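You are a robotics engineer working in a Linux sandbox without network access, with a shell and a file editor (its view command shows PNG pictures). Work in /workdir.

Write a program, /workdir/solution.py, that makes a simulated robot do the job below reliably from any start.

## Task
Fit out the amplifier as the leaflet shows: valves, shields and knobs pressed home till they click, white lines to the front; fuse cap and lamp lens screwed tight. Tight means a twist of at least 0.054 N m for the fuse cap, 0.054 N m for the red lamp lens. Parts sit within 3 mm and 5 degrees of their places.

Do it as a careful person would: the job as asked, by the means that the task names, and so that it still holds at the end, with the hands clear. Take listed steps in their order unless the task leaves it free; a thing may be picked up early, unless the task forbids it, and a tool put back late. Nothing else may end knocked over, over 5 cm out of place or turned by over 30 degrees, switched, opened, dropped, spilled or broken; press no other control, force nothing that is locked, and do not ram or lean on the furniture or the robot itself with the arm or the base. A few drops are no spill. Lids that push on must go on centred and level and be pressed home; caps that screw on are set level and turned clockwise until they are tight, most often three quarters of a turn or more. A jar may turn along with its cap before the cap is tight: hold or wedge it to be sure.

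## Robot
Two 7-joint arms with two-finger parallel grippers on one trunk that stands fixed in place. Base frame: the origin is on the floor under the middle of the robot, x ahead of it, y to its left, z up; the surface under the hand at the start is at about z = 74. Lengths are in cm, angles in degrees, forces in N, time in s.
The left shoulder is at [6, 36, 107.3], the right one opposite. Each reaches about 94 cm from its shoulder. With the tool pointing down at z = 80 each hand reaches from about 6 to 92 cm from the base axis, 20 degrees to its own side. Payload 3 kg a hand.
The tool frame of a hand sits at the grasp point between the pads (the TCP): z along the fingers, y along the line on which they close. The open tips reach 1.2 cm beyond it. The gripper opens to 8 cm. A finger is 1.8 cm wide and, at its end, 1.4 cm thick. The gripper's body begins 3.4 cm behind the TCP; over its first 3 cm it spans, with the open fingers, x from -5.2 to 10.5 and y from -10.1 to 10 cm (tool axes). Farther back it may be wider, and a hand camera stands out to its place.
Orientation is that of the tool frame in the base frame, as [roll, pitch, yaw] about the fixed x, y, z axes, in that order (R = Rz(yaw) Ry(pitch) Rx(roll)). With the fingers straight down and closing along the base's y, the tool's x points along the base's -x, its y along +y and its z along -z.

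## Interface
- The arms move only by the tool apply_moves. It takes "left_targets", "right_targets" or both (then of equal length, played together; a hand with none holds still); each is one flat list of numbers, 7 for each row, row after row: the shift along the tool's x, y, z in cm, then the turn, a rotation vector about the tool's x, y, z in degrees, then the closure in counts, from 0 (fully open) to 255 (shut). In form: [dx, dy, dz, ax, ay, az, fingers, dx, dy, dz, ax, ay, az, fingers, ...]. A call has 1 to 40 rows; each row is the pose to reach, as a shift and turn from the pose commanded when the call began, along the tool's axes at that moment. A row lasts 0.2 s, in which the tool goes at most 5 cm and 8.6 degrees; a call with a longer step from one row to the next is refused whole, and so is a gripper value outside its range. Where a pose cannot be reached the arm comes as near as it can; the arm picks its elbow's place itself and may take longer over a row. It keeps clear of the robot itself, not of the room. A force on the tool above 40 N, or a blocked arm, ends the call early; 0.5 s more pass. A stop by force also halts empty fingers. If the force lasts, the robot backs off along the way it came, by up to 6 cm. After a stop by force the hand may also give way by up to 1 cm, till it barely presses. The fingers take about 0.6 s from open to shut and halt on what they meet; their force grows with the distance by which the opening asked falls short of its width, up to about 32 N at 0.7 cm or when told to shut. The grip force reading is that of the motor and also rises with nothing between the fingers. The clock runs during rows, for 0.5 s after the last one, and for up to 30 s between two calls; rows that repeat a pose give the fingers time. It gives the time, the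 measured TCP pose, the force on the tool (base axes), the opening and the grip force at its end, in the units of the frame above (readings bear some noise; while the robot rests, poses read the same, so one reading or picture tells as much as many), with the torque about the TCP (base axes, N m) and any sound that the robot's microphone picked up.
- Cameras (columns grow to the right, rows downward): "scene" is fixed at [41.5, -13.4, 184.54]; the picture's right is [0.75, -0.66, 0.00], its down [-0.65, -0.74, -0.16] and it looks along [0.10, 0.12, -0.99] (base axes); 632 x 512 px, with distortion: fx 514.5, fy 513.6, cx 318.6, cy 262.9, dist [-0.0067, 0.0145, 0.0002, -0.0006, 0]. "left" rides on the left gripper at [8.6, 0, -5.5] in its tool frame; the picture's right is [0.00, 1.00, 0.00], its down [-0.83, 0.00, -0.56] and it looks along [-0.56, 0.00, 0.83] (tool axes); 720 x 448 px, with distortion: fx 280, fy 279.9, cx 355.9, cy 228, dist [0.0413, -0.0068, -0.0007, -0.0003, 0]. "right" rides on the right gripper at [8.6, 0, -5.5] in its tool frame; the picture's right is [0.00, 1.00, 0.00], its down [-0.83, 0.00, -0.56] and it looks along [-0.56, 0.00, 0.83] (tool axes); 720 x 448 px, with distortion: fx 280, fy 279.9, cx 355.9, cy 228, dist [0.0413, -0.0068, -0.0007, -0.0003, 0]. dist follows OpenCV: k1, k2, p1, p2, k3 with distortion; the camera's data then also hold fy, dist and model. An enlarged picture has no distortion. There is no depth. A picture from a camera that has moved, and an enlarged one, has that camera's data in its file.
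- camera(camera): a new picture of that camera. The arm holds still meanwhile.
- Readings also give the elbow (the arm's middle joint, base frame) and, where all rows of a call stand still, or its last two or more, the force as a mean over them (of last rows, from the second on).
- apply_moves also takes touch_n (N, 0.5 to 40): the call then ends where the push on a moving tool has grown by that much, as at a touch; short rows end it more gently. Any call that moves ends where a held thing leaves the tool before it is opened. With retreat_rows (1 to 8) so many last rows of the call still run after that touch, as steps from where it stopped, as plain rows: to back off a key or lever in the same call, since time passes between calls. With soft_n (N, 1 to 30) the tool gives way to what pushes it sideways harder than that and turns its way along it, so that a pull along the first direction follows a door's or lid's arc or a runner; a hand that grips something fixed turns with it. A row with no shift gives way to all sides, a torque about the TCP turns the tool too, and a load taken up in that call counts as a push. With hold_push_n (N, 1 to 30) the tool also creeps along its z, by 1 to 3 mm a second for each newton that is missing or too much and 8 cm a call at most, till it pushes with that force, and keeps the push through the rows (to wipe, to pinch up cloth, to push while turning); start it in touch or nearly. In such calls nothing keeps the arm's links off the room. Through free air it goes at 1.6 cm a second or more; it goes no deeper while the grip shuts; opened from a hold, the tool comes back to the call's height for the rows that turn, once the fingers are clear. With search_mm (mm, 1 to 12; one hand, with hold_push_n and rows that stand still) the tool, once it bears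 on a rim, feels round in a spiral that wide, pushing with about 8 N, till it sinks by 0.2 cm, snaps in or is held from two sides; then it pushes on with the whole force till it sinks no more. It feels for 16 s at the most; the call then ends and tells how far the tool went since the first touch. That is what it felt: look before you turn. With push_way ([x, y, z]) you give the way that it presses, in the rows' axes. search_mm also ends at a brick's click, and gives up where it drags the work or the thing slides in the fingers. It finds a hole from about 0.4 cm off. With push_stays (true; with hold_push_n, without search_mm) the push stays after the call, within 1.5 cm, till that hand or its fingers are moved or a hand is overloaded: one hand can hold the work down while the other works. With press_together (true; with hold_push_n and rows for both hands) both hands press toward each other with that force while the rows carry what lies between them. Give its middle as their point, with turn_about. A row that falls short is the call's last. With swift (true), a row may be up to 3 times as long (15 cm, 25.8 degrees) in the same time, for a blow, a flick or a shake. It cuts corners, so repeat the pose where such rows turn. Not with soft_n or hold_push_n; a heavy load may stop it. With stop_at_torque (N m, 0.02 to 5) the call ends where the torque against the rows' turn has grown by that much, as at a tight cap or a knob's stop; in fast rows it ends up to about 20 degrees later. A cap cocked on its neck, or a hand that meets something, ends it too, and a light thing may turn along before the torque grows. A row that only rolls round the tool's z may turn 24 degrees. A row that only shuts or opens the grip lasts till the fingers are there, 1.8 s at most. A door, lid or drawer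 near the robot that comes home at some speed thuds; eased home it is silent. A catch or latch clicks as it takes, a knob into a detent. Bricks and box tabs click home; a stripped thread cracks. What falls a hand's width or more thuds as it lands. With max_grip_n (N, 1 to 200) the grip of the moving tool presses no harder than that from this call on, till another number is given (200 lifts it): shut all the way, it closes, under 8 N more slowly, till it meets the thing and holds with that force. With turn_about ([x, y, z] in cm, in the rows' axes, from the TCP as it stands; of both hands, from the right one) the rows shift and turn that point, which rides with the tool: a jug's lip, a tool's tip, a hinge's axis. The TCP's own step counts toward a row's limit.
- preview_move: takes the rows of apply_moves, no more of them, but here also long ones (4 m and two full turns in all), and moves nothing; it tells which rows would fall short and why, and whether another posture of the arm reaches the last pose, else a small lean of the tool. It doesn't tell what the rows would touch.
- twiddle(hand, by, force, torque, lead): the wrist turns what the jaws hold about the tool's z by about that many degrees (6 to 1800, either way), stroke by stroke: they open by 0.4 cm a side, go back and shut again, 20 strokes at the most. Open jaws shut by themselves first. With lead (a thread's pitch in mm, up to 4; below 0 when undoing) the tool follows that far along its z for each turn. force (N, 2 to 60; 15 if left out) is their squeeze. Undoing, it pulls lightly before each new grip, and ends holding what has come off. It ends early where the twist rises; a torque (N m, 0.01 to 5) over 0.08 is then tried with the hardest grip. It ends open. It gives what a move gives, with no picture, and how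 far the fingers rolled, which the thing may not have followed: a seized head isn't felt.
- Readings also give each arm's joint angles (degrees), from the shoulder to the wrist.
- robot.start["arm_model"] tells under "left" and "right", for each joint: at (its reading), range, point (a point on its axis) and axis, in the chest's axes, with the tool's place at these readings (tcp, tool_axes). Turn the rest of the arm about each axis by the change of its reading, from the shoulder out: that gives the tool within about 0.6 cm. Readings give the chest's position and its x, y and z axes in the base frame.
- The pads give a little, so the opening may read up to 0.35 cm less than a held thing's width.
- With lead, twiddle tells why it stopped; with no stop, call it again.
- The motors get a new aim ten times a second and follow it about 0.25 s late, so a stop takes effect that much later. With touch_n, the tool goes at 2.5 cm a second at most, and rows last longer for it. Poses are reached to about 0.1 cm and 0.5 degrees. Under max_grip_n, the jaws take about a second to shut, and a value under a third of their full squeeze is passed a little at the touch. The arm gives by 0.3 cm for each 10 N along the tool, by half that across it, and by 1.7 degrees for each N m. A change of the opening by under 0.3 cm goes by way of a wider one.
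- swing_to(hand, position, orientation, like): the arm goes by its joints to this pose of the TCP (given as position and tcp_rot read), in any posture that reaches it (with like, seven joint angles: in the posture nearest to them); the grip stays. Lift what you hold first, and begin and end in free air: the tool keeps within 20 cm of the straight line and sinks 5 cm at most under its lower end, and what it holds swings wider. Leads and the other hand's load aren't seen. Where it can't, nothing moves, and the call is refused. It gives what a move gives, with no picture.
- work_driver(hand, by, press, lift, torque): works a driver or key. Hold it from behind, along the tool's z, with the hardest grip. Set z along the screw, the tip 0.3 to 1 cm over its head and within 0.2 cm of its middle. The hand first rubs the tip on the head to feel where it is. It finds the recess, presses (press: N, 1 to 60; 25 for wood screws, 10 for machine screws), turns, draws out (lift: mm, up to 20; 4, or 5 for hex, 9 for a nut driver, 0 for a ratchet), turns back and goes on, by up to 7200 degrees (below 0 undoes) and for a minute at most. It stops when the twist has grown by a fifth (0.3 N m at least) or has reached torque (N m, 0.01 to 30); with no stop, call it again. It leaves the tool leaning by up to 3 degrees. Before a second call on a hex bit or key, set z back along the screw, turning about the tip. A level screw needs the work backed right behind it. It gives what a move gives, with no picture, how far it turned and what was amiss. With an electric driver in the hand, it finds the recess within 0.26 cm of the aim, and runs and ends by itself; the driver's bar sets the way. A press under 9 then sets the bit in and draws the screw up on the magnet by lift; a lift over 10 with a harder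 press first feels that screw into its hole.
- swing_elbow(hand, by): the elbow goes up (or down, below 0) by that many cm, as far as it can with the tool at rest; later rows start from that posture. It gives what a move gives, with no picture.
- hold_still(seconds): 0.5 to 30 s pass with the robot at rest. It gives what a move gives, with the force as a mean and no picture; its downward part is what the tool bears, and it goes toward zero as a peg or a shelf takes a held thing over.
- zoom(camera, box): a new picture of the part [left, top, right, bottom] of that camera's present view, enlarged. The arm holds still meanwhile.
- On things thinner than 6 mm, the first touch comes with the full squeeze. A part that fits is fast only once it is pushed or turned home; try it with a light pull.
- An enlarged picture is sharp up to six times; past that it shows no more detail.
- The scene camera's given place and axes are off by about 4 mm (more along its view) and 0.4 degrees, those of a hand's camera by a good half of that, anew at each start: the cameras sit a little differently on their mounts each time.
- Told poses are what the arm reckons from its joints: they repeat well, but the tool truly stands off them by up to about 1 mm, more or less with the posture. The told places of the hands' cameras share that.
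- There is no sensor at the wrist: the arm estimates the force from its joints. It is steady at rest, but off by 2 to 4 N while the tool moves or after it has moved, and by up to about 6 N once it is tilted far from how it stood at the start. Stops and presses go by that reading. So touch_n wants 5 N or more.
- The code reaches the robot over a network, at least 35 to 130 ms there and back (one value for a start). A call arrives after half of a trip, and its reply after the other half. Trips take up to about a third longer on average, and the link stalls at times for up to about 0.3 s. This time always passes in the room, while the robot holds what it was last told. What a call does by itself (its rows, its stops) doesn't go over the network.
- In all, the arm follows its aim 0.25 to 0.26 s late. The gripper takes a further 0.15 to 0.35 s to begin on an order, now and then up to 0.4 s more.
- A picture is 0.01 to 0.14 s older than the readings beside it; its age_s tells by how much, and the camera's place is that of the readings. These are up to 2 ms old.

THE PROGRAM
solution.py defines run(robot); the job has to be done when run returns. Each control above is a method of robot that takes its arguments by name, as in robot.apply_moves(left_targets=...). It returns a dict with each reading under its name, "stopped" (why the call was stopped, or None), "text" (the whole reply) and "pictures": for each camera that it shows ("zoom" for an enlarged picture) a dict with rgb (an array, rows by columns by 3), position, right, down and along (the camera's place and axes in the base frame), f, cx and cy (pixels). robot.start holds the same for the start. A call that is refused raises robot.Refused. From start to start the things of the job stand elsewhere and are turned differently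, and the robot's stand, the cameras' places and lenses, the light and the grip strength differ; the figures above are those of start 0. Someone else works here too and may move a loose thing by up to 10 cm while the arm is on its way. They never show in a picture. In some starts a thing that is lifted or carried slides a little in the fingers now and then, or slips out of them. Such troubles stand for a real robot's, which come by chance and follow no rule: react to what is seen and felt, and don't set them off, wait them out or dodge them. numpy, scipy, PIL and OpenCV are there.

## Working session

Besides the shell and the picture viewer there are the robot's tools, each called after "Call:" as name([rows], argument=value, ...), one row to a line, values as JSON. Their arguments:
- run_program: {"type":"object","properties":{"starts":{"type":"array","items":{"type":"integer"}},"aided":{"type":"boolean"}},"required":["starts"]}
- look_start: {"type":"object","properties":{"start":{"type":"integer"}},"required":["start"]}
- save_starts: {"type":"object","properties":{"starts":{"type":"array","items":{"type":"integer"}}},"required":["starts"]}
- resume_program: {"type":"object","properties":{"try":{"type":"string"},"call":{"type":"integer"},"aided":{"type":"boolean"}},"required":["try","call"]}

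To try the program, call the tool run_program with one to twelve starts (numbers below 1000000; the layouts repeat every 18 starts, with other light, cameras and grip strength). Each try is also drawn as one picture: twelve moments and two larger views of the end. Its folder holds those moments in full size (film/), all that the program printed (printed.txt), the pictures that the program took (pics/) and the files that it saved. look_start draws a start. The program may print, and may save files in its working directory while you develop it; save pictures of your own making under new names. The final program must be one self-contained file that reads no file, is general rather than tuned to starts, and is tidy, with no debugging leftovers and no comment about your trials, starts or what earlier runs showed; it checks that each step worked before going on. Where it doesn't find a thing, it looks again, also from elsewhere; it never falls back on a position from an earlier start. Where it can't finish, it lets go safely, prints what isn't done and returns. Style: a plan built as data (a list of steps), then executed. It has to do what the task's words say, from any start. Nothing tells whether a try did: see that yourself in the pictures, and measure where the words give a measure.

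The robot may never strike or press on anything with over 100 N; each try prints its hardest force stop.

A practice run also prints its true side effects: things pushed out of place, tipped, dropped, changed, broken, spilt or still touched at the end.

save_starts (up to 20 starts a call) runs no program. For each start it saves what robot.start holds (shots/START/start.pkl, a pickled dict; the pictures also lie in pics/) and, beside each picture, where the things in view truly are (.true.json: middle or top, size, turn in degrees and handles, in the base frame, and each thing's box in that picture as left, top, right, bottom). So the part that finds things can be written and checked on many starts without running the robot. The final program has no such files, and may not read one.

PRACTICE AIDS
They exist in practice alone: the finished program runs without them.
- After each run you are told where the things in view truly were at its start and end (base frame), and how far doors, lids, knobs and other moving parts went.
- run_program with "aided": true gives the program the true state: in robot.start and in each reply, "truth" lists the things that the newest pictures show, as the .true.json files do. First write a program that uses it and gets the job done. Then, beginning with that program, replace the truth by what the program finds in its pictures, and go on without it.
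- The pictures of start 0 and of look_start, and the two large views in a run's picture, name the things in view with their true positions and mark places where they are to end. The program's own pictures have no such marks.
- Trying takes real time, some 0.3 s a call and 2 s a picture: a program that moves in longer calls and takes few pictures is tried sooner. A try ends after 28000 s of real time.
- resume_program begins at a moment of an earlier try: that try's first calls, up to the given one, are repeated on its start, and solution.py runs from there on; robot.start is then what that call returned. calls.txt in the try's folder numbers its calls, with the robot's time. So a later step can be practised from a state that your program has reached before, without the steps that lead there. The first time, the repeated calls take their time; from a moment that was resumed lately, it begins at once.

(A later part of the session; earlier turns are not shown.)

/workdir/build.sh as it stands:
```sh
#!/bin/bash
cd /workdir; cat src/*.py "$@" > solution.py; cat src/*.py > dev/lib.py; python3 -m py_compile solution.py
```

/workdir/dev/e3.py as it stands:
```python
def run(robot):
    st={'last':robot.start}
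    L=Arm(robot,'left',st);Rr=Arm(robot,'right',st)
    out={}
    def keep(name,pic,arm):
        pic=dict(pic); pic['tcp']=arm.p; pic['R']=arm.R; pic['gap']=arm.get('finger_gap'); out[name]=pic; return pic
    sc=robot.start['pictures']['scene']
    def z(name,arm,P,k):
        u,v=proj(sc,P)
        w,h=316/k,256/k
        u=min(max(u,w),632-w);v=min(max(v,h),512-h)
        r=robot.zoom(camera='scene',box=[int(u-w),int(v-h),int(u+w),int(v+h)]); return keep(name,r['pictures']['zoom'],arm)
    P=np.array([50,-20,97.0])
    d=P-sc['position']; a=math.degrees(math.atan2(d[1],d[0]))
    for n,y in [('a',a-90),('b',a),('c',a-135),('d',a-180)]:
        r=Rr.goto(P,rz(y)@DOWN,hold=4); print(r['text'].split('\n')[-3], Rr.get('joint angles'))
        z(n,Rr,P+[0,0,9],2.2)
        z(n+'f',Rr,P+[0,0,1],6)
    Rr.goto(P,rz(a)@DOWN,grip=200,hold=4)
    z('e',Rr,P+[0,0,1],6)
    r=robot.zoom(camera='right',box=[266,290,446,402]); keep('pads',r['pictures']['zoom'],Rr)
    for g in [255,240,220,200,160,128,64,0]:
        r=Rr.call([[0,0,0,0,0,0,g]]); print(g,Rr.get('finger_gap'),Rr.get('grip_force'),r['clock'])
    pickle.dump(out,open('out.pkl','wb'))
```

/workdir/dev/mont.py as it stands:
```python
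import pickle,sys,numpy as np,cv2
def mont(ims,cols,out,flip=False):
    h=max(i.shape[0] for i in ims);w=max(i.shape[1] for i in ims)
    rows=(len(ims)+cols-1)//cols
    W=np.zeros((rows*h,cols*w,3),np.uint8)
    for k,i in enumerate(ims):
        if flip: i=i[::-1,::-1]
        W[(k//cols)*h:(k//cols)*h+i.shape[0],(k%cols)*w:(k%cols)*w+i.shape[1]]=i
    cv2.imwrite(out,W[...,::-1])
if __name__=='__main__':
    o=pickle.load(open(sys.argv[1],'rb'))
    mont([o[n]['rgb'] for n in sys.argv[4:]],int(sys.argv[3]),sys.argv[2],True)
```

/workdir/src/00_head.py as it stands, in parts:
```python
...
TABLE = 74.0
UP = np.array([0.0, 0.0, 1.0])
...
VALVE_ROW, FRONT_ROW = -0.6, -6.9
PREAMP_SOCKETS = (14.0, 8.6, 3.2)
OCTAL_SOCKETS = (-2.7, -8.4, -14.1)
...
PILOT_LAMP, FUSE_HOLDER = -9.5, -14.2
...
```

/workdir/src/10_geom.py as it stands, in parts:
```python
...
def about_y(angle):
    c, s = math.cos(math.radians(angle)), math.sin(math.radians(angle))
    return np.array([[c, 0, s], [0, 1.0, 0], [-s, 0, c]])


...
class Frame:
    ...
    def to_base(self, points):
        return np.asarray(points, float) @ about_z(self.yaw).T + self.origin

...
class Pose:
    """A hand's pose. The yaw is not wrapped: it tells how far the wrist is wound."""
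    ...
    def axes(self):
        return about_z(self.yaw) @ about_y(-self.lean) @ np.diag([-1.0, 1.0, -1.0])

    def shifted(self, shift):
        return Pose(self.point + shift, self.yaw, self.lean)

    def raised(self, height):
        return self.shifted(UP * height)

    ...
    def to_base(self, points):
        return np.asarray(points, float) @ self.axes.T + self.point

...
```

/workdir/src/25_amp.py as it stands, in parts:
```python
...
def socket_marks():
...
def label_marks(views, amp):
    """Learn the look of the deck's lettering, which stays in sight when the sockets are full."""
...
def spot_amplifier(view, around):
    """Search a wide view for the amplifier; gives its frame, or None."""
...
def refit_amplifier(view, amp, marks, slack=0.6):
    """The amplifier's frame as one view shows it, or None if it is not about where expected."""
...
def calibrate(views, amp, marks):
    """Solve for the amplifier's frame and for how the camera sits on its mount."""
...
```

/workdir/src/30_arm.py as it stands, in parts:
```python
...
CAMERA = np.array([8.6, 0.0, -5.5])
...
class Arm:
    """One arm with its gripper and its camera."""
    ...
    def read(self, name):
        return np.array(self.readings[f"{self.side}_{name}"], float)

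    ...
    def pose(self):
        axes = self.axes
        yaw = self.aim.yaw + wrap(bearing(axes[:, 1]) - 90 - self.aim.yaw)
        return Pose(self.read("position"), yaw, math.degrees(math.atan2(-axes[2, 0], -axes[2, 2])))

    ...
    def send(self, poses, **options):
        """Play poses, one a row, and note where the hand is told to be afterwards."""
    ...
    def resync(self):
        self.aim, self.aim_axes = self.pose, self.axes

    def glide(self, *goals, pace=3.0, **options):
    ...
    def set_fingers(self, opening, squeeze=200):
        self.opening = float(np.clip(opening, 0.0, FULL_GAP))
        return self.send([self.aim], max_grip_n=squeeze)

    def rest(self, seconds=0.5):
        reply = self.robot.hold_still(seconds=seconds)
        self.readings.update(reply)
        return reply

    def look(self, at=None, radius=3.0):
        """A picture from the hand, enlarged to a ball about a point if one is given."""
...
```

```bash
cd /workdir && cat > dev/x0.py <<'EOF'

import pickle
np.set_printoptions(precision=2,suppress=True,linewidth=200)
def extra(r): return [l for l in r['text'].split('\n') if not l.startswith(('left_','right_','chest','clock','left joints','right joints'))]
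def park(a):
    a.glide(Pose(np.array([*a.aim.point[:2],102.0]),a.aim.yaw,a.aim.lean),Pose(np.array([45,40*a.sign,105.0])))
def calib(a):
    a.glide(Pose(np.array([62,5*a.sign,104.0]),0,-20)); a.rest()
    v=a.look(); amp=spot_amplifier(v,(66,0)); vs=[]
    for yaw,lean,d in [(0,-25,22),(60,-10,20),(0,10,17),(-60,-10,20),(0,0,17)]:
        p=Pose(np.zeros(3),yaw,lean); way=p.axes@about_y(-25)@UP
        pt=amp.to_base([-2,0,6])-d*way-p.axes@CAMERA; pt[2]=max(pt[2],91)
        r=a.glide(Pose(pt,yaw,lean)); a.rest(); vs.append(a.look())
    a.amp,a.mount=calibrate(vs,amp,socket_marks()); print(a.side,a.amp,a.mount)
    park(a); return vs
def truth(robot,name,near=None):
    T=[t for t in robot.camera(camera='scene')['truth'] if t['name']==name]
    if near is not None: T.sort(key=lambda t:np.hypot(*(np.array(t['centre'])-near)[:2]))
    return T
def show(robot,name,near):
    T=truth(robot,name,near); print('  TRUE',[(t['centre'],t['yaw'],t['tilt'],t['foot_top_z']) for t in T[:1]],'want',np.array(near))
def go(a,p,z=98):
    r=a.glide(Pose(np.array([*a.aim.point[:2],z]),a.aim.yaw,a.aim.lean),Pose(np.array([*p.point[:2],z]),p.yaw,p.lean),p)
    if extra(r): print('  go',r['stopped'],extra(r))
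def settle(a,p):
    for i in range(3):
        a.rest(); e=p.point-a.pose.point
        print('  settle',e,end='')
        if np.abs(e).max()<0.03: break
        a.send([a.aim.shifted(e)])
    print()
def pick(a,xy,h,yaw,lean,w,squeeze=200):
    p=Pose(np.array([*xy,TABLE+h]),yaw,lean)
    a.opening=w+1.2
    go(a,p.raised(5)); a.glide(p,pace=1.0); a.rest()
    r=a.set_fingers(0,squeeze); print(' grip',a.gap,a.read('grip_force'),a.force,extra(r))
    a.look(p.point,3.5)
    r=a.glide(p.raised(3),pace=0.6); print(' lift',a.gap,a.force,extra(r))
def trace(a,seat,limit=25,step=0.1,n=30):
    a.rest(); f0=a.force
    for i in range(n):
        r=a.send([a.aim.raised(-step)]*3)
        f=a.force-f0
        if np.abs(f).max()>2.5 or [e for e in extra(r) if 'mean' not in e]: print('   aim %.2f z %.2f'%(a.aim.point[2]-seat,a.pose.point[2]-seat),f,[e for e in extra(r) if 'mean' not in e])
        if r['stopped']: a.resync();break
        if f[2]>limit or a.aim.point[2]<seat-1.2: break
def put(robot,a,name,xy,z,yaw,lean,w,above,off=(0,0),limit=25):
    p=Pose(a.amp.to_base([xy[0]+off[0],xy[1]+off[1],z]),yaw,lean)
    go(a,p.raised(above)); settle(a,p.raised(above)); v=a.look(); a.look(p.point,4)
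    f=refit_amplifier(v,a.amp,MARKS); print('  refit',f and (f.to_base([*xy,7])-a.amp.to_base([*xy,7]),f.yaw))
    trace(a,p.point[2],limit)
    a.send([a.aim.raised(a.pose.point[2]-a.aim.point[2])]*2)
    r=a.set_fingers(w+1.0); print('  open',extra(r)); a.glide(a.aim.raised(6),pace=1.5); a.look(p.point,4)
    show(robot,name,p.point)
EOF
cat > dev/x1.py <<'EOF'
def run(robot):
    global MARKS
    rd=dict(robot.start);L=Arm(robot,'left',rd);R=Arm(robot,'right',rd)
    park(L);park(R); calib(R); vs=calib(L); MARKS=socket_marks()+label_marks(vs,L.amp)
    N='small preamp valve'
    for t,y,off in zip(truth(robot,N),PREAMP_SOCKETS,[(0,0),(.1,0),(0,.2)]):
        print(N,off); pick(L,t['centre'][:2],4.1,t['yaw']+90-90,-20,2.1)
        put(robot,L,N,(VALVE_ROW,y),6.42+2.3,-90,-20,2.1,1.6,off)
    park(L);N='valve shield'
    for t,y,off in zip(truth(robot,N),PREAMP_SOCKETS,[(0,0),(.1,0),(0,.2)]):
        print(N,off); pick(R,t['centre'][:2],4.9,20,0,2.9)
        put(robot,R,N,(VALVE_ROW,y),5.7+4.9,50,0,2.9,2.0,off)
    park(R)
    for (N,t,h),y,off in zip([('black power valve',t,8.3) for t in truth(robot,'black power valve')]+[('red rectifier valve',truth(robot,'red rectifier valve')[0],6.7)],OCTAL_SOCKETS,[(0,0),(.1,0),(0,.2)]):
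        print(N,off); d=0 if h>7 else -45
        pick(L,t['centre'][:2],h,t['yaw']+90-45,0,3.1)
        put(robot,L,N,(VALVE_ROW,y),7.1+h-1.8,-45,0,3.1,1.7,off)
    print('fuse'); pick(L,(64.6,27.6),3.5,19,20,0.6)
    put(robot,L,'fuse',(FRONT_ROW,FUSE_HOLDER),7.8+1.6,0,20,0.6,2.0,(0,0),6)
    park(L)
EOF
./build.sh dev/x0.py dev/x1.py
```

```text
(no output)
```

Call:
run_program(starts=[2], aided=true)

```text
start 2: the program crashed; ended at 271 s after 184 calls; force stops 1, the hardest at 40 N; side effects: none; picture: runs/009_start2/film.png
truly, at the start (base frame, cm): fuse middle [64.6, 27.6, 75.9], turned -71.0 degrees; small preamp valve middle [68.6, 28.9, 77.7], turned -71.0 degrees; valve shield middle [72.5, -18.7, 76.9], turned -107.0 degrees; small preamp valve middle [75.2, 31.2, 77.7], turned -71.0 degrees; valve shield middle [78.6, -24.0, 76.9], turned -110.0 degrees; small preamp valve middle [81.9, 33.4, 77.7], turned -71.0 degrees; valve shield middle [83.7, -32.4, 76.9], turned -88.0 degrees; black power valve middle [72.2, 36.5, 79.5], turned -71.0 degrees; black power valve middle [78.8, 38.7, 79.5], turned -71.0 degrees; red rectifier valve middle [65.5, 34.2, 78.7], turned -71.0 degrees; cream knob middle [54.2, -17.9, 74.8], turned -114.0 degrees; cream knob middle [55.1, -21.9, 74.8], turned -88.0 degrees; cream knob middle [61.9, -24.9, 74.8], turned -100.0 degrees; cream knob middle [58.6, -17.7, 74.8], turned 82.0 degrees; cream knob middle [67.9, -21.1, 74.8], turned -106.0 degrees; fuse cap middle [48.5, -11.0, 75.0], turned -121.0 degrees
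truly, at the end (base frame, cm): fuse middle [64.6, 27.6, 75.9], turned -71.0 degrees; small preamp valve middle [65.4, 18.0, 82.4], turned -90.0 degrees; valve shield middle [72.5, -18.6, 76.9], turned -118.0 degrees; small preamp valve middle [65.5, 12.5, 83.0], turned -106.0 degrees; valve shield middle [78.6, -24.0, 76.9], turned -110.0 degrees; small preamp valve middle [65.4, 7.2, 82.4], turned -91.0 degrees; valve shield middle [83.7, -32.4, 76.9], turned -88.0 degrees; black power valve middle [72.2, 36.5, 79.5], turned -71.0 degrees; black power valve middle [78.8, 38.7, 79.5], turned -71.0 degrees; red rectifier valve middle [65.5, 34.2, 78.7], turned -71.0 degrees; cream knob middle [54.2, -17.9, 74.8], turned -114.0 degrees; cream knob middle [55.1, -21.9, 74.8], turned -88.0 degrees; cream knob middle [61.9, -24.9, 74.8], turned -100.0 degrees; cream knob middle [58.6, -17.7, 74.8], turned 82.0 degrees; cream knob middle [67.9, -21.1, 74.8], turned -106.0 degrees; fuse cap middle [48.5, -11.0, 75.0], turned -121.0 degrees
 [ 0.01 -0.15 -0.27]  settle [ 0.03 -0.01 -0.01]  settle [ 0.03 -0.01 -0.01]
  refit (array([-0.05, -0.03, -0.08]), np.float64(0.17307242330473188))
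   aim 0.60 z 0.93 [-3.   2.3  1.4] []
   aim 0.50 z 0.91 [-4.2  2.1  3.1] []
   aim 0.40 z 0.81 [-4.1  2.7  3.7] []
   aim 0.30 z 0.75 [-5.1  2.7  4.4] []
   aim 0.20 z 0.74 [-5.1  2.9  5.2] []
   aim 0.10 z 0.66 [-5.7  3.   7. ] []
   aim -0.00 z 0.65 [-5.7  3.5  7.7] []
   aim -0.10 z 0.55 [-6.6  3.5  7.6] []
   aim -0.20 z 0.51 [-7.3  4.   9.2] []
   aim -0.30 z 0.44 [-6.3  2.4  9.1] []
   aim -0.40 z 0.25 [-8.3  3.5  8.1] ['heard: snap']
   aim -0.50 z 0.20 [-6.1  2.4  8.5] []
   aim -0.60 z 0.19 [-6.2  2.1  8.6] []
   aim -0.70 z 0.14 [-6.8  2.6 10.6] []
   aim -0.80 z 0.14 [-8.1  3.4 13.6] []
   aim -0.90 z 0.14 [-8.2  3.5 13.6] []
   aim -1.00 z 0.14 [-9.   3.8 15.8] []
   aim -1.10 z 0.14 [-10.    4.2  17.9] []
   aim -1.20 z 0.14 [-10.8   4.6  20.4] []
  open []
  TRUE [([65.4, 7.2, 82.4], -91.0, 0, [79.7, 85.0])] want [65.47  7.31 82.72]
valve shield (0, 0)
 grip 0.0 16.0 [-1.3  0.2  2.5] ['stops so far: 1, the hardest at 40 N']
 lift 0.0 [ 0.1  1.7 -1.9] ['stops so far: 1, the hardest at 40 N']
  go None ['right hand out of reach, approached as far as the arm can: row 27 (row 27: the arm is stretched; short by 0.8 cm and 1.0 degrees)', 'stops so far: 1, the hardest at 40 N']
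  settle [ -0.19   1.01 -11.3 ]Traceback (most recent call last):
  File "<frozen runpy>", line 203, in _run_module_as_main
  File "<frozen runpy>", line 88, in _run_code
  File "solution.py", line 493, in run
    put(robot,R,N,(VALVE_ROW,y),5.7+4.9,50,0,2.9,2.0,off)
    ~~~^^^^^^^^^^^^^^^^^^^^^^^^^^^^^^^^^^^^^^^^^^^^^^^^^^
  File "solution.py", line 476, in put
    go(a,p.raised(above)); settle(a,p.raised(above)); v=a.look(); a.look(p.point,4)
                           ~~~~~~^^^^^^^^^^^^^^^^^^^
  File "solution.py", line 457, in settle
    a.send([a.aim.shifted(e)])
    ~~~~~~^^^^^^^^^^^^^^^^^^^^
  File "solution.py", line 380, in send
    reply = self.robot.apply_moves(**{f"{self.side}_targets": [float(v) for v in rows]},
                                   **options)
           ~~~~~~~~~~~~^^
Refused: row 1 steps farther than a row can; nothing moved
```

```bash
cd /workdir; cut -c1-170 $(ls -d runs/*|tail -1)/printed.txt | head -130
```

```text
right Frame(origin=array([66.07,  3.91, 74.07]), yaw=np.float64(-0.3440568246916979)) [-0.07 -0.06 -0.19 -0.22 -0.25  0.41]
left Frame(origin=array([66.08,  3.91, 74.  ]), yaw=np.float64(0.20701309394746428)) [ 0.17  0.18 -0.24 -0.09  0.13  0.  ]
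small preamp valve (0, 0)
 grip 2.07 27.2 [-0.2  1.3  0. ] []
 lift 2.07 [-0.3 -1.3 -0.2] []
  settle [ 0.   -0.01  0.03]
  refit None
   aim 0.40 z 0.55 [-1.2  1.9  2.8] []
   aim 0.30 z 0.50 [-1.1  2.4  4.3] []
   aim 0.20 z 0.50 [-1.4  2.7  5.2] []
   aim 0.10 z 0.41 [-2.2  2.7  6.7] []
   aim 0.00 z 0.37 [-2.3  2.8  7.9] []
   aim -0.10 z 0.31 [-3.1  2.3  8.9] []
   aim -0.20 z 0.29 [-3.6  2.7  9.6] []
   aim -0.30 z 0.10 [-2.4  2.5  7.4] []
   aim -0.40 z 0.01 [-2.4  2.1  6.9] ['heard: snap']
   aim -0.50 z -0.03 [-2.7  2.4  8. ] []
   aim -0.60 z -0.03 [-3.2  2.6  9.2] []
   aim -0.70 z -0.03 [-4.1  3.1 11.3] []
   aim -0.80 z -0.03 [-5.   3.7 13.3] []
   aim -0.90 z -0.03 [-6.   4.3 15.6] []
   aim -1.00 z -0.04 [-6.9  4.6 17.7] []
   aim -1.10 z -0.04 [-7.6  5.3 20.1] []
   aim -1.20 z -0.04 [-8.5  5.7 22.2] []
   aim -1.30 z -0.05 [-9.   6.  24.5] []
  open []
  TRUE [([65.4, 18.0, 82.4], -90.0, 0, [79.7, 85.0])] want [65.43 17.91 82.72]
small preamp valve (0.1, 0)
 grip 2.07 26.6 [-0.4  0.8  1.2] []
 lift 2.07 [0.3 1.  0.3] []
  settle [ 0.01 -0.09 -0.16]  settle [-0.03  0.   -0.01]
  refit (array([ 0.03, -0.06, -0.03]), np.float64(0.13473515268189012))
   aim 0.44 z 0.80 [-0.7  0.5  4.7] []
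   aim 0.34 z 0.80 [-0.7  0.4  4.6] []
   aim 0.24 z 0.80 [-0.4 -0.2  6.1] []
   aim 0.14 z 0.80 [-1.3  0.   8.3] []
   aim 0.04 z 0.80 [-2.   0.6 10.4] []
   aim -0.06 z 0.80 [-3.   1.  12.2] []
   aim -0.16 z 0.79 [-3.7  0.8 14.1] []
   aim -0.26 z 0.79 [-3.8  1.2 15.8] []
   aim -0.36 z 0.79 [-2.1  1.3 16.5] []
   aim -0.46 z 0.79 [-4.1  0.9 19.1] []
   aim -0.56 z 0.79 [-3.3  2.4 21.2] []
   aim -0.66 z 0.79 [-4.7  2.3 23.2] []
   aim -0.76 z 0.79 [-2.   2.2 24.1] []
   aim -0.86 z 0.79 [-2.8  2.4 26.3] []
  open []
  TRUE [([65.5, 12.5, 83.0], -106.0, 2, [80.3, 85.7])] want [65.55 12.51 82.72]
small preamp valve (0, 0.2)
 grip 2.07 27.0 [-1.3 -0.1  0.4] []
 lift 2.07 [ 0.5 -0.7  0.8] []
  settle [ 0.01 -0.15 -0.27]  settle [ 0.03 -0.01 -0.01]  settle [ 0.03 -0.01 -0.01]
  refit (array([-0.05, -0.03, -0.08]), np.float64(0.17307242330473188))
   aim 0.60 z 0.93 [-3.   2.3  1.4] []
   aim 0.50 z 0.91 [-4.2  2.1  3.1] []
   aim 0.40 z 0.81 [-4.1  2.7  3.7] []
   aim 0.30 z 0.75 [-5.1  2.7  4.4] []
   aim 0.20 z 0.74 [-5.1  2.9  5.2] []
   aim 0.10 z 0.66 [-5.7  3.   7. ] []
   aim -0.00 z 0.65 [-5.7  3.5  7.7] []
   aim -0.10 z 0.55 [-6.6  3.5  7.6] []
   aim -0.20 z 0.51 [-7.3  4.   9.2] []
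   aim -0.30 z 0.44 [-6.3  2.4  9.1] []
   aim -0.40 z 0.25 [-8.3  3.5  8.1] ['heard: snap']
   aim -0.50 z 0.20 [-6.1  2.4  8.5] []
   aim -0.60 z 0.19 [-6.2  2.1  8.6] []
   aim -0.70 z 0.14 [-6.8  2.6 10.6] []
   aim -0.80 z 0.14 [-8.1  3.4 13.6] []
   aim -0.90 z 0.14 [-8.2  3.5 13.6] []
   aim -1.00 z 0.14 [-9.   3.8 15.8] []
   aim -1.10 z 0.14 [-10.    4.2  17.9] []
   aim -1.20 z 0.14 [-10.8   4.6  20.4] []
  open []
  TRUE [([65.4, 7.2, 82.4], -91.0, 0, [79.7, 85.0])] want [65.47  7.31 82.72]
valve shield (0, 0)
 grip 0.0 16.0 [-1.3  0.2  2.5] ['stops so far: 1, the hardest at 40 N']
 lift 0.0 [ 0.1  1.7 -1.9] ['stops so far: 1, the hardest at 40 N']
  go None ['right hand out of reach, approached as far as the arm can: row 27 (row 27: the arm is stretched; short by 0.8 cm and 1.0 degrees)', 'stops so far: 1, the hard
  settle [ -0.19   1.01 -11.3 ]Traceback (most recent call last):
  File "<frozen runpy>", line 203, in _run_module_as_main
  File "<frozen runpy>", line 88, in _run_code
  File "solution.py", line 493, in run
    put(robot,R,N,(VALVE_ROW,y),5.7+4.9,50,0,2.9,2.0,off)
    ~~~^^^^^^^^^^^^^^^^^^^^^^^^^^^^^^^^^^^^^^^^^^^^^^^^^^
  File "solution.py", line 476, in put
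    go(a,p.raised(above)); settle(a,p.raised(above)); v=a.look(); a.look(p.point,4)
                           ~~~~~~^^^^^^^^^^^^^^^^^^^
  File "solution.py", line 457, in settle
    a.send([a.aim.shifted(e)])
    ~~~~~~^^^^^^^^^^^^^^^^^^^^
  File "solution.py", line 380, in send
    reply = self.robot.apply_moves(**{f"{self.side}_targets": [float(v) for v in rows]},
                                   **options)
           ~~~~~~~~~~~~^^
Refused: row 1 steps farther than a row can; nothing moved
```

```bash
cd /workdir; cat > dev/pm.py <<'EOF'
import sys,glob,cv2,numpy as np
sys.path.insert(0,'/workdir/dev')
from mont import mont
run,cols,scale=sys.argv[1],int(sys.argv[2]),float(sys.argv[3])
ims=[]
for n in sys.argv[4:]:
    for f in sorted(glob.glob(f'/workdir/runs/{run}/pics/{n}*.png')):
        i=cv2.imread(f)[...,::-1]
        if 'scene' not in f: i=i[::-1,::-1]
        i=np.clip(i*(140/max(np.percentile(i,75),20)),0,255).astype(np.uint8)
        i=cv2.resize(i,None,fx=scale,fy=scale,interpolation=cv2.INTER_AREA); cv2.putText(i,f.split('/')[-1][:-4],(3,14),0,.5,(0,255,0),1); ims.append(i)
mont(ims,cols,'/workdir/v/a.png')
EOF
ls runs/009_start2/pics | grep png | tr '\n' ' '; python3 dev/pm.py 009_start2 3 0.6 '*zoom'
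```

```text
000_left.png 000_right.png 000_scene.png 007_right.png 010_right.png 014_right.png 018_right.png 021_right.png 025_right.png 031_left.png 034_left.png 038_left.png 042_left.png 045_left.png 049_left.png 052_scene.png 058_zoom.png 064_left.png 065_zoom.png 105_zoom.png 106_scene.png 112_zoom.png 119_left.png 120_zoom.png 151_zoom.png 152_scene.png 158_zoom.png 168_left.png 169_zoom.png 202_zoom.png 203_scene.png 205_scene.png 210_zoom.png 
```

View /workdir/v/a.png

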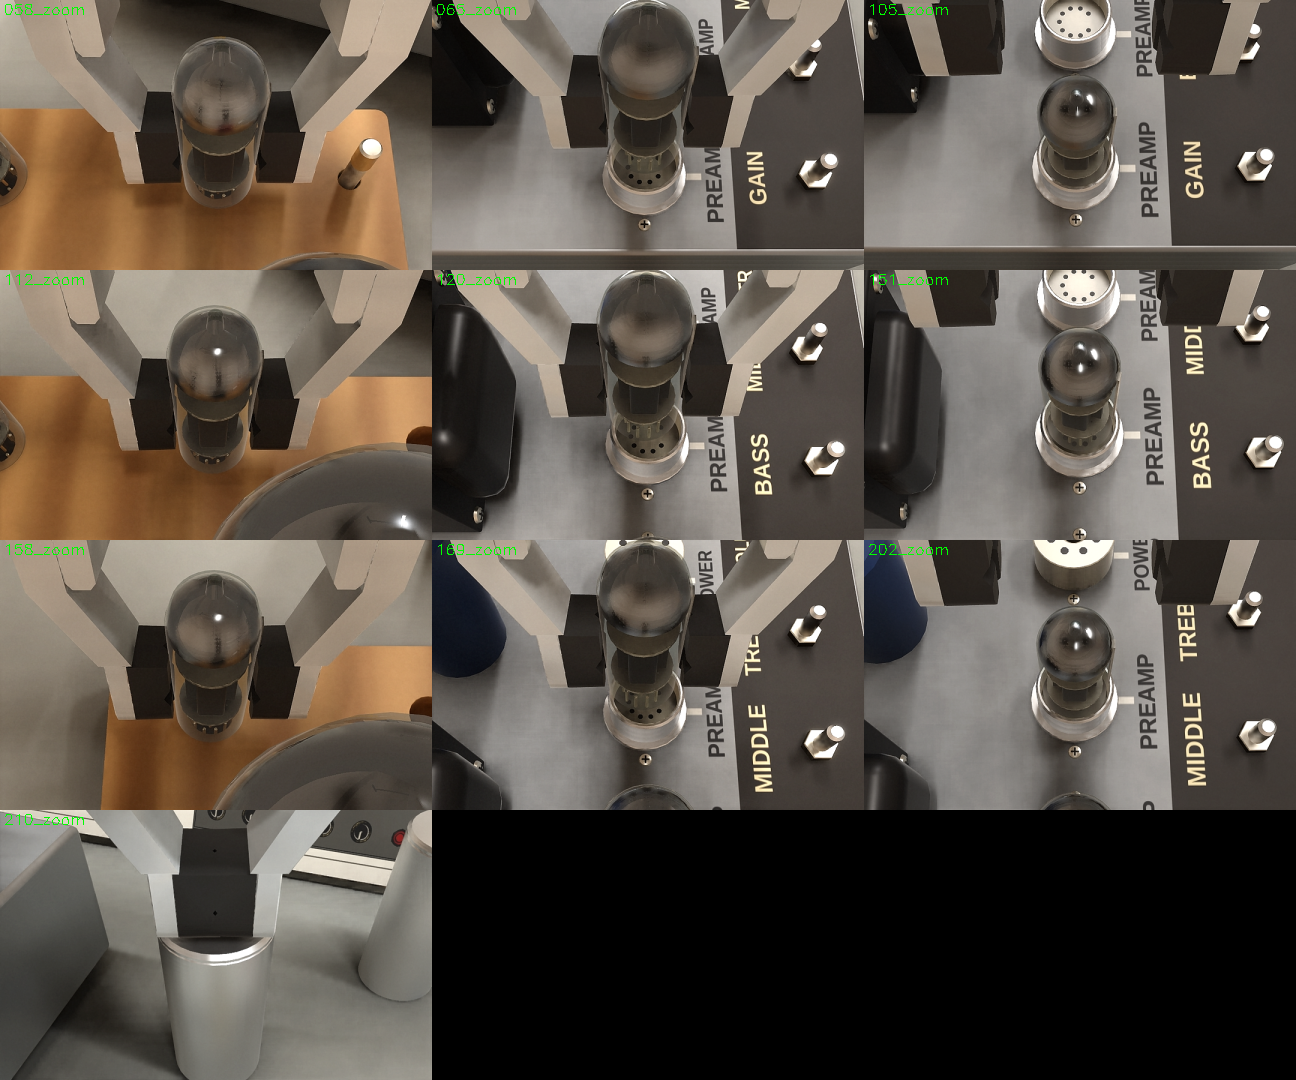

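```bash
cd /workdir && cat build.sh && ls -la . src dev
```

```text
#!/bin/bash
cd /workdir; cat src/*.py "$@" > solution.py; cat src/*.py > dev/lib.py; python3 -m py_compile solution.py
.:
total 76
drwxr-xr-x 11 agent agent  4096 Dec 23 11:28 .
drwxr-xr-x 22 root  root   4096 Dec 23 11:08 ..
drwxr-xr-x  2 agent agent  4096 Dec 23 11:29 __pycache__
-rwxr-xr-x  1 agent agent   119 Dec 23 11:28 build.sh
drwxr-xr-x  2 agent agent  4096 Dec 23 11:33 dev
drwxr-xr-x  2 agent agent  4096 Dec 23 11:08 pics
drwxr-xr-x 27 agent agent  4096 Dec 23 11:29 runs
drwxr-xr-x 20 agent agent  4096 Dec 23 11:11 shots
-rw-r--r--  1 agent agent 20886 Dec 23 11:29 solution.py
drwxr-xr-x  2 agent agent  4096 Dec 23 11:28 src
drwxr-xr-x  3 agent agent  4096 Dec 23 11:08 start0
drwxr-xr-x  2 agent agent  4096 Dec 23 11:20 survey
drwxr-xr-x  2 agent agent  4096 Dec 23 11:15 v

dev:
total 1976
drwxr-xr-x  2 agent agent    4096 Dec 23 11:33 .
drwxr-xr-x 11 agent agent    4096 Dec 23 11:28 ..
-rw-r--r--  1 agent agent    2393 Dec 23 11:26 ampcal.py
-rw-r--r--  1 agent agent    1219 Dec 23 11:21 ba0.py
-rw-r--r--  1 agent agent     655 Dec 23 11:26 ba1.pkl
-rw-r--r--  1 agent agent    2877 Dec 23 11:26 ba1.py
-rw-r--r--  1 agent agent    1731 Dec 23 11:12 base.py
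-rw-r--r--  1 agent agent     860 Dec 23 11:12 e1.py
-rw-r--r--  1 agent agent    1740 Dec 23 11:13 e2.py
-rw-r--r--  1 agent agent    1201 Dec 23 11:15 e3.py
-rw-r--r--  1 agent agent     894 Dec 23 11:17 e4.py
-rw-r--r--  1 agent agent    1711 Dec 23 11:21 e5.py
-rw-r--r--  1 agent agent     736 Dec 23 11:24 e6.py
-rw-r--r--  1 agent agent    1121 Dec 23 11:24 geo.py
-rw-r--r--  1 agent agent   16729 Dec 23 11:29 lib.py
-rw-r--r--  1 agent agent     535 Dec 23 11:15 mont.py
-rw-r--r--  1 agent agent     594 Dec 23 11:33 pm.py
-rw-r--r--  1 agent agent 1927304 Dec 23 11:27 strip.npy
-rw-r--r--  1 agent agent    2972 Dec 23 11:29 x0.py
-rw-r--r--  1 agent agent    1185 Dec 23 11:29 x1.py

src:
total 36
drwxr-xr-x  2 agent agent 4096 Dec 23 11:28 .
drwxr-xr-x 11 agent agent 4096 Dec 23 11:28 ..
-rw-r--r--  1 agent agent 1018 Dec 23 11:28 00_head.py
-rw-r--r--  1 agent agent 2227 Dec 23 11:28 10_geom.py
-rw-r--r--  1 agent agent 3558 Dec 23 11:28 20_view.py
-rw-r--r--  1 agent agent 5434 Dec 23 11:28 25_amp.py
-rw-r--r--  1 agent agent 4492 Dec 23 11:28 30_arm.py
```

```bash
cd /workdir && cat src/00_head.py src/10_geom.py src/20_view.py
```

```text
"""Fit out the valve amplifier in the order of its leaflet.

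Lengths are in cm and angles in degrees. The amplifier's frame has x toward its back, y to
the left and z up from the table. A hand's attitude is a yaw about the vertical and a lean
about its closing axis; a positive lean tips the hand toward its camera's side.
"""
import math
from dataclasses import dataclass, field, replace

import cv2
import numpy as np
from scipy.optimize import least_squares
from scipy.spatial.transform import Rotation

TABLE = 74.0
UP = np.array([0.0, 0.0, 1.0])

# The amplifier.
DECK = 5.6
VALVE_ROW, FRONT_ROW = -0.6, -6.9
PREAMP_SOCKETS = (14.0, 8.6, 3.2)
OCTAL_SOCKETS = (-2.7, -8.4, -14.1)
SHAFTS = (14.0, 9.3, 4.6, -0.1, -4.8)
PILOT_LAMP, FUSE_HOLDER = -9.5, -14.2
PREAMP_FACE, OCTAL_FACE = 6.42, 7.1
PANEL_EDGE = -3.95
LABELS = ([(-4.8, y) for y in SHAFTS + (PILOT_LAMP, FUSE_HOLDER)]
          + [(-3.3, y) for y in PREAMP_SOCKETS + OCTAL_SOCKETS])


class Trouble(Exception):
    """A step did not work as it should."""


# ---------------------------------------------------------------- geometry

def about_z(angle):
    c, s = math.cos(math.radians(angle)), math.sin(math.radians(angle))
    return np.array([[c, -s, 0], [s, c, 0], [0, 0, 1.0]])


def about_y(angle):
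    c, s = math.cos(math.radians(angle)), math.sin(math.radians(angle))
    return np.array([[c, 0, s], [0, 1.0, 0], [-s, 0, c]])


def wrap(angle):
    return (angle + 180.0) % 360.0 - 180.0


def unit(v):
    return v / np.maximum(np.linalg.norm(v, axis=-1, keepdims=True), 1e-9)


def bearing(v):
    return math.degrees(math.atan2(v[1], v[0]))


def heading(angle):
    angle = np.radians(angle)
    return np.stack([np.cos(angle), np.sin(angle), np.zeros_like(angle)], -1)


@dataclass(frozen=True)
class Frame:
    """A level frame: its origin and its turn about the vertical."""
    origin: np.ndarray
    yaw: float = 0.0

    def to_base(self, points):
        return np.asarray(points, float) @ about_z(self.yaw).T + self.origin

    def from_base(self, points):
        return (np.asarray(points, float) - self.origin) @ about_z(self.yaw)

    def at(self, x, y, z):
        return Frame(self.to_base([x, y, z]), self.yaw)


@dataclass(frozen=True)
class Pose:
    """A hand's pose. The yaw is not wrapped: it tells how far the wrist is wound."""
    point: np.ndarray
    yaw: float = 0.0
    lean: float = 0.0

    @property
    def axes(self):
        return about_z(self.yaw) @ about_y(-self.lean) @ np.diag([-1.0, 1.0, -1.0])

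    def shifted(self, shift):
        return Pose(self.point + shift, self.yaw, self.lean)

    def raised(self, height):
        return self.shifted(UP * height)

    def toward(self, other, share):
        return Pose(self.point + share * (other.point - self.point),
                    self.yaw + share * (other.yaw - self.yaw),
                    self.lean + share * (other.lean - self.lean))

    def turned(self, pivot, angle):
        return Pose(pivot + about_z(angle) @ (self.point - pivot), self.yaw + angle, self.lean)

    def to_base(self, points):
        return np.asarray(points, float) @ self.axes.T + self.point

    def from_base(self, points):
        return (np.asarray(points, float) - self.point) @ self.axes


# ---------------------------------------------------------------- pictures

class View:
    """A picture, levelled in brightness, and the camera that took it."""

    def __init__(self, picture, mount=np.zeros(6)):
        rgb = np.asarray(picture["rgb"], np.float32)
        self.rgb = rgb / max(float(np.percentile(rgb[::4, ::4].mean(-1), 75)), 4.0)
        self.gray = self.rgb.mean(-1)
        self.size = np.array(self.gray.shape[::-1])
        self.focal = np.array([picture["f"], picture.get("fy", picture["f"])])
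        self.centre = np.array([picture["cx"], picture["cy"]])
        self.dist = np.array(picture.get("dist", np.zeros(5)), float)
        self.told_eye = np.array(picture["position"], float)
        self.told_axes = np.stack([picture[k] for k in ("right", "down", "along")], 1)
        self.remount(mount)

    def remount(self, mount):
        """Correct the camera's told place by a shift and a turn in its own axes."""
        self.eye = self.told_eye + self.told_axes @ mount[:3]
        self.axes = self.told_axes @ cv2.Rodrigues(np.radians(mount[3:]))[0]

    def project(self, points):
        local = (np.asarray(points, float) - self.eye) @ self.axes
        depth = np.maximum(local[..., 2], 0.01)
        x, y = np.clip(local[..., 0] / depth, -1.7, 1.7), np.clip(local[..., 1] / depth, -1.7, 1.7)
        k1, k2, p1, p2, k3 = self.dist
        r2 = x * x + y * y
        k = 1 + r2 * (k1 + r2 * (k2 + r2 * k3))
        bent = np.stack([x * k + 2 * p1 * x * y + p2 * (r2 + 2 * x * x),
                         y * k + p1 * (r2 + 2 * y * y) + 2 * p2 * x * y], -1)
        return bent * self.focal + self.centre

    def shows(self, points, margin=2):
        pixels = self.project(points)
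        return ((pixels >= margin) & (pixels <= self.size - 1 - margin)).all(-1)

    def sample(self, image, points):
        """The image's values at a 2-D array of points in space."""
        pixels = self.project(points).astype(np.float32)
        return cv2.remap(image, pixels[..., 0], pixels[..., 1], cv2.INTER_LINEAR,
                         borderMode=cv2.BORDER_REPLICATE)

    def pixel_size(self, point):
        return float(np.linalg.norm(point - self.eye) / self.focal[0])


def grid(half_x, half_y, pitch):
    """Points of a level patch about the origin; rows run along x, columns along y."""
    nx, ny = round(half_x / pitch), round(half_y / pitch)
    x, y = np.mgrid[-nx:nx + 1, -ny:ny + 1] * pitch
    return np.stack([x, y, np.zeros_like(x)], -1)


def disc(points, centre, radius, soft):
    """1 inside a disc and 0 outside it, with a soft edge."""
    distance = np.hypot(points[..., 0] - centre[0], points[..., 1] - centre[1])
    return np.clip((radius - distance) / soft + 0.5, 0, 1)


def correlate(image, pattern, mask=None):
    mask = None if mask is None else mask.astype(np.float32)
    scores = cv2.matchTemplate(image.astype(np.float32), pattern.astype(np.float32),
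                               cv2.TM_CCOEFF_NORMED, mask=mask)
    return np.where(np.abs(scores) <= 1.001, scores, 0.0)


def peak(scores):
    """The best score and its offset from the middle of the map, to a fraction of a cell."""
    i, j = np.unravel_index(np.argmax(scores), scores.shape)
    if min(i, j) == 0 or i == scores.shape[0] - 1 or j == scores.shape[1] - 1:
        return 0.0, np.zeros(2)
    fine = [0.5 * (a - c) / min(a - 2 * b + c, -1e-9)
            for a, b, c in (scores[i - 1:i + 2, j], scores[i, j - 1:j + 2])]
    return float(scores[i, j]), np.array([i, j]) + fine - (np.array(scores.shape) - 1) / 2
```

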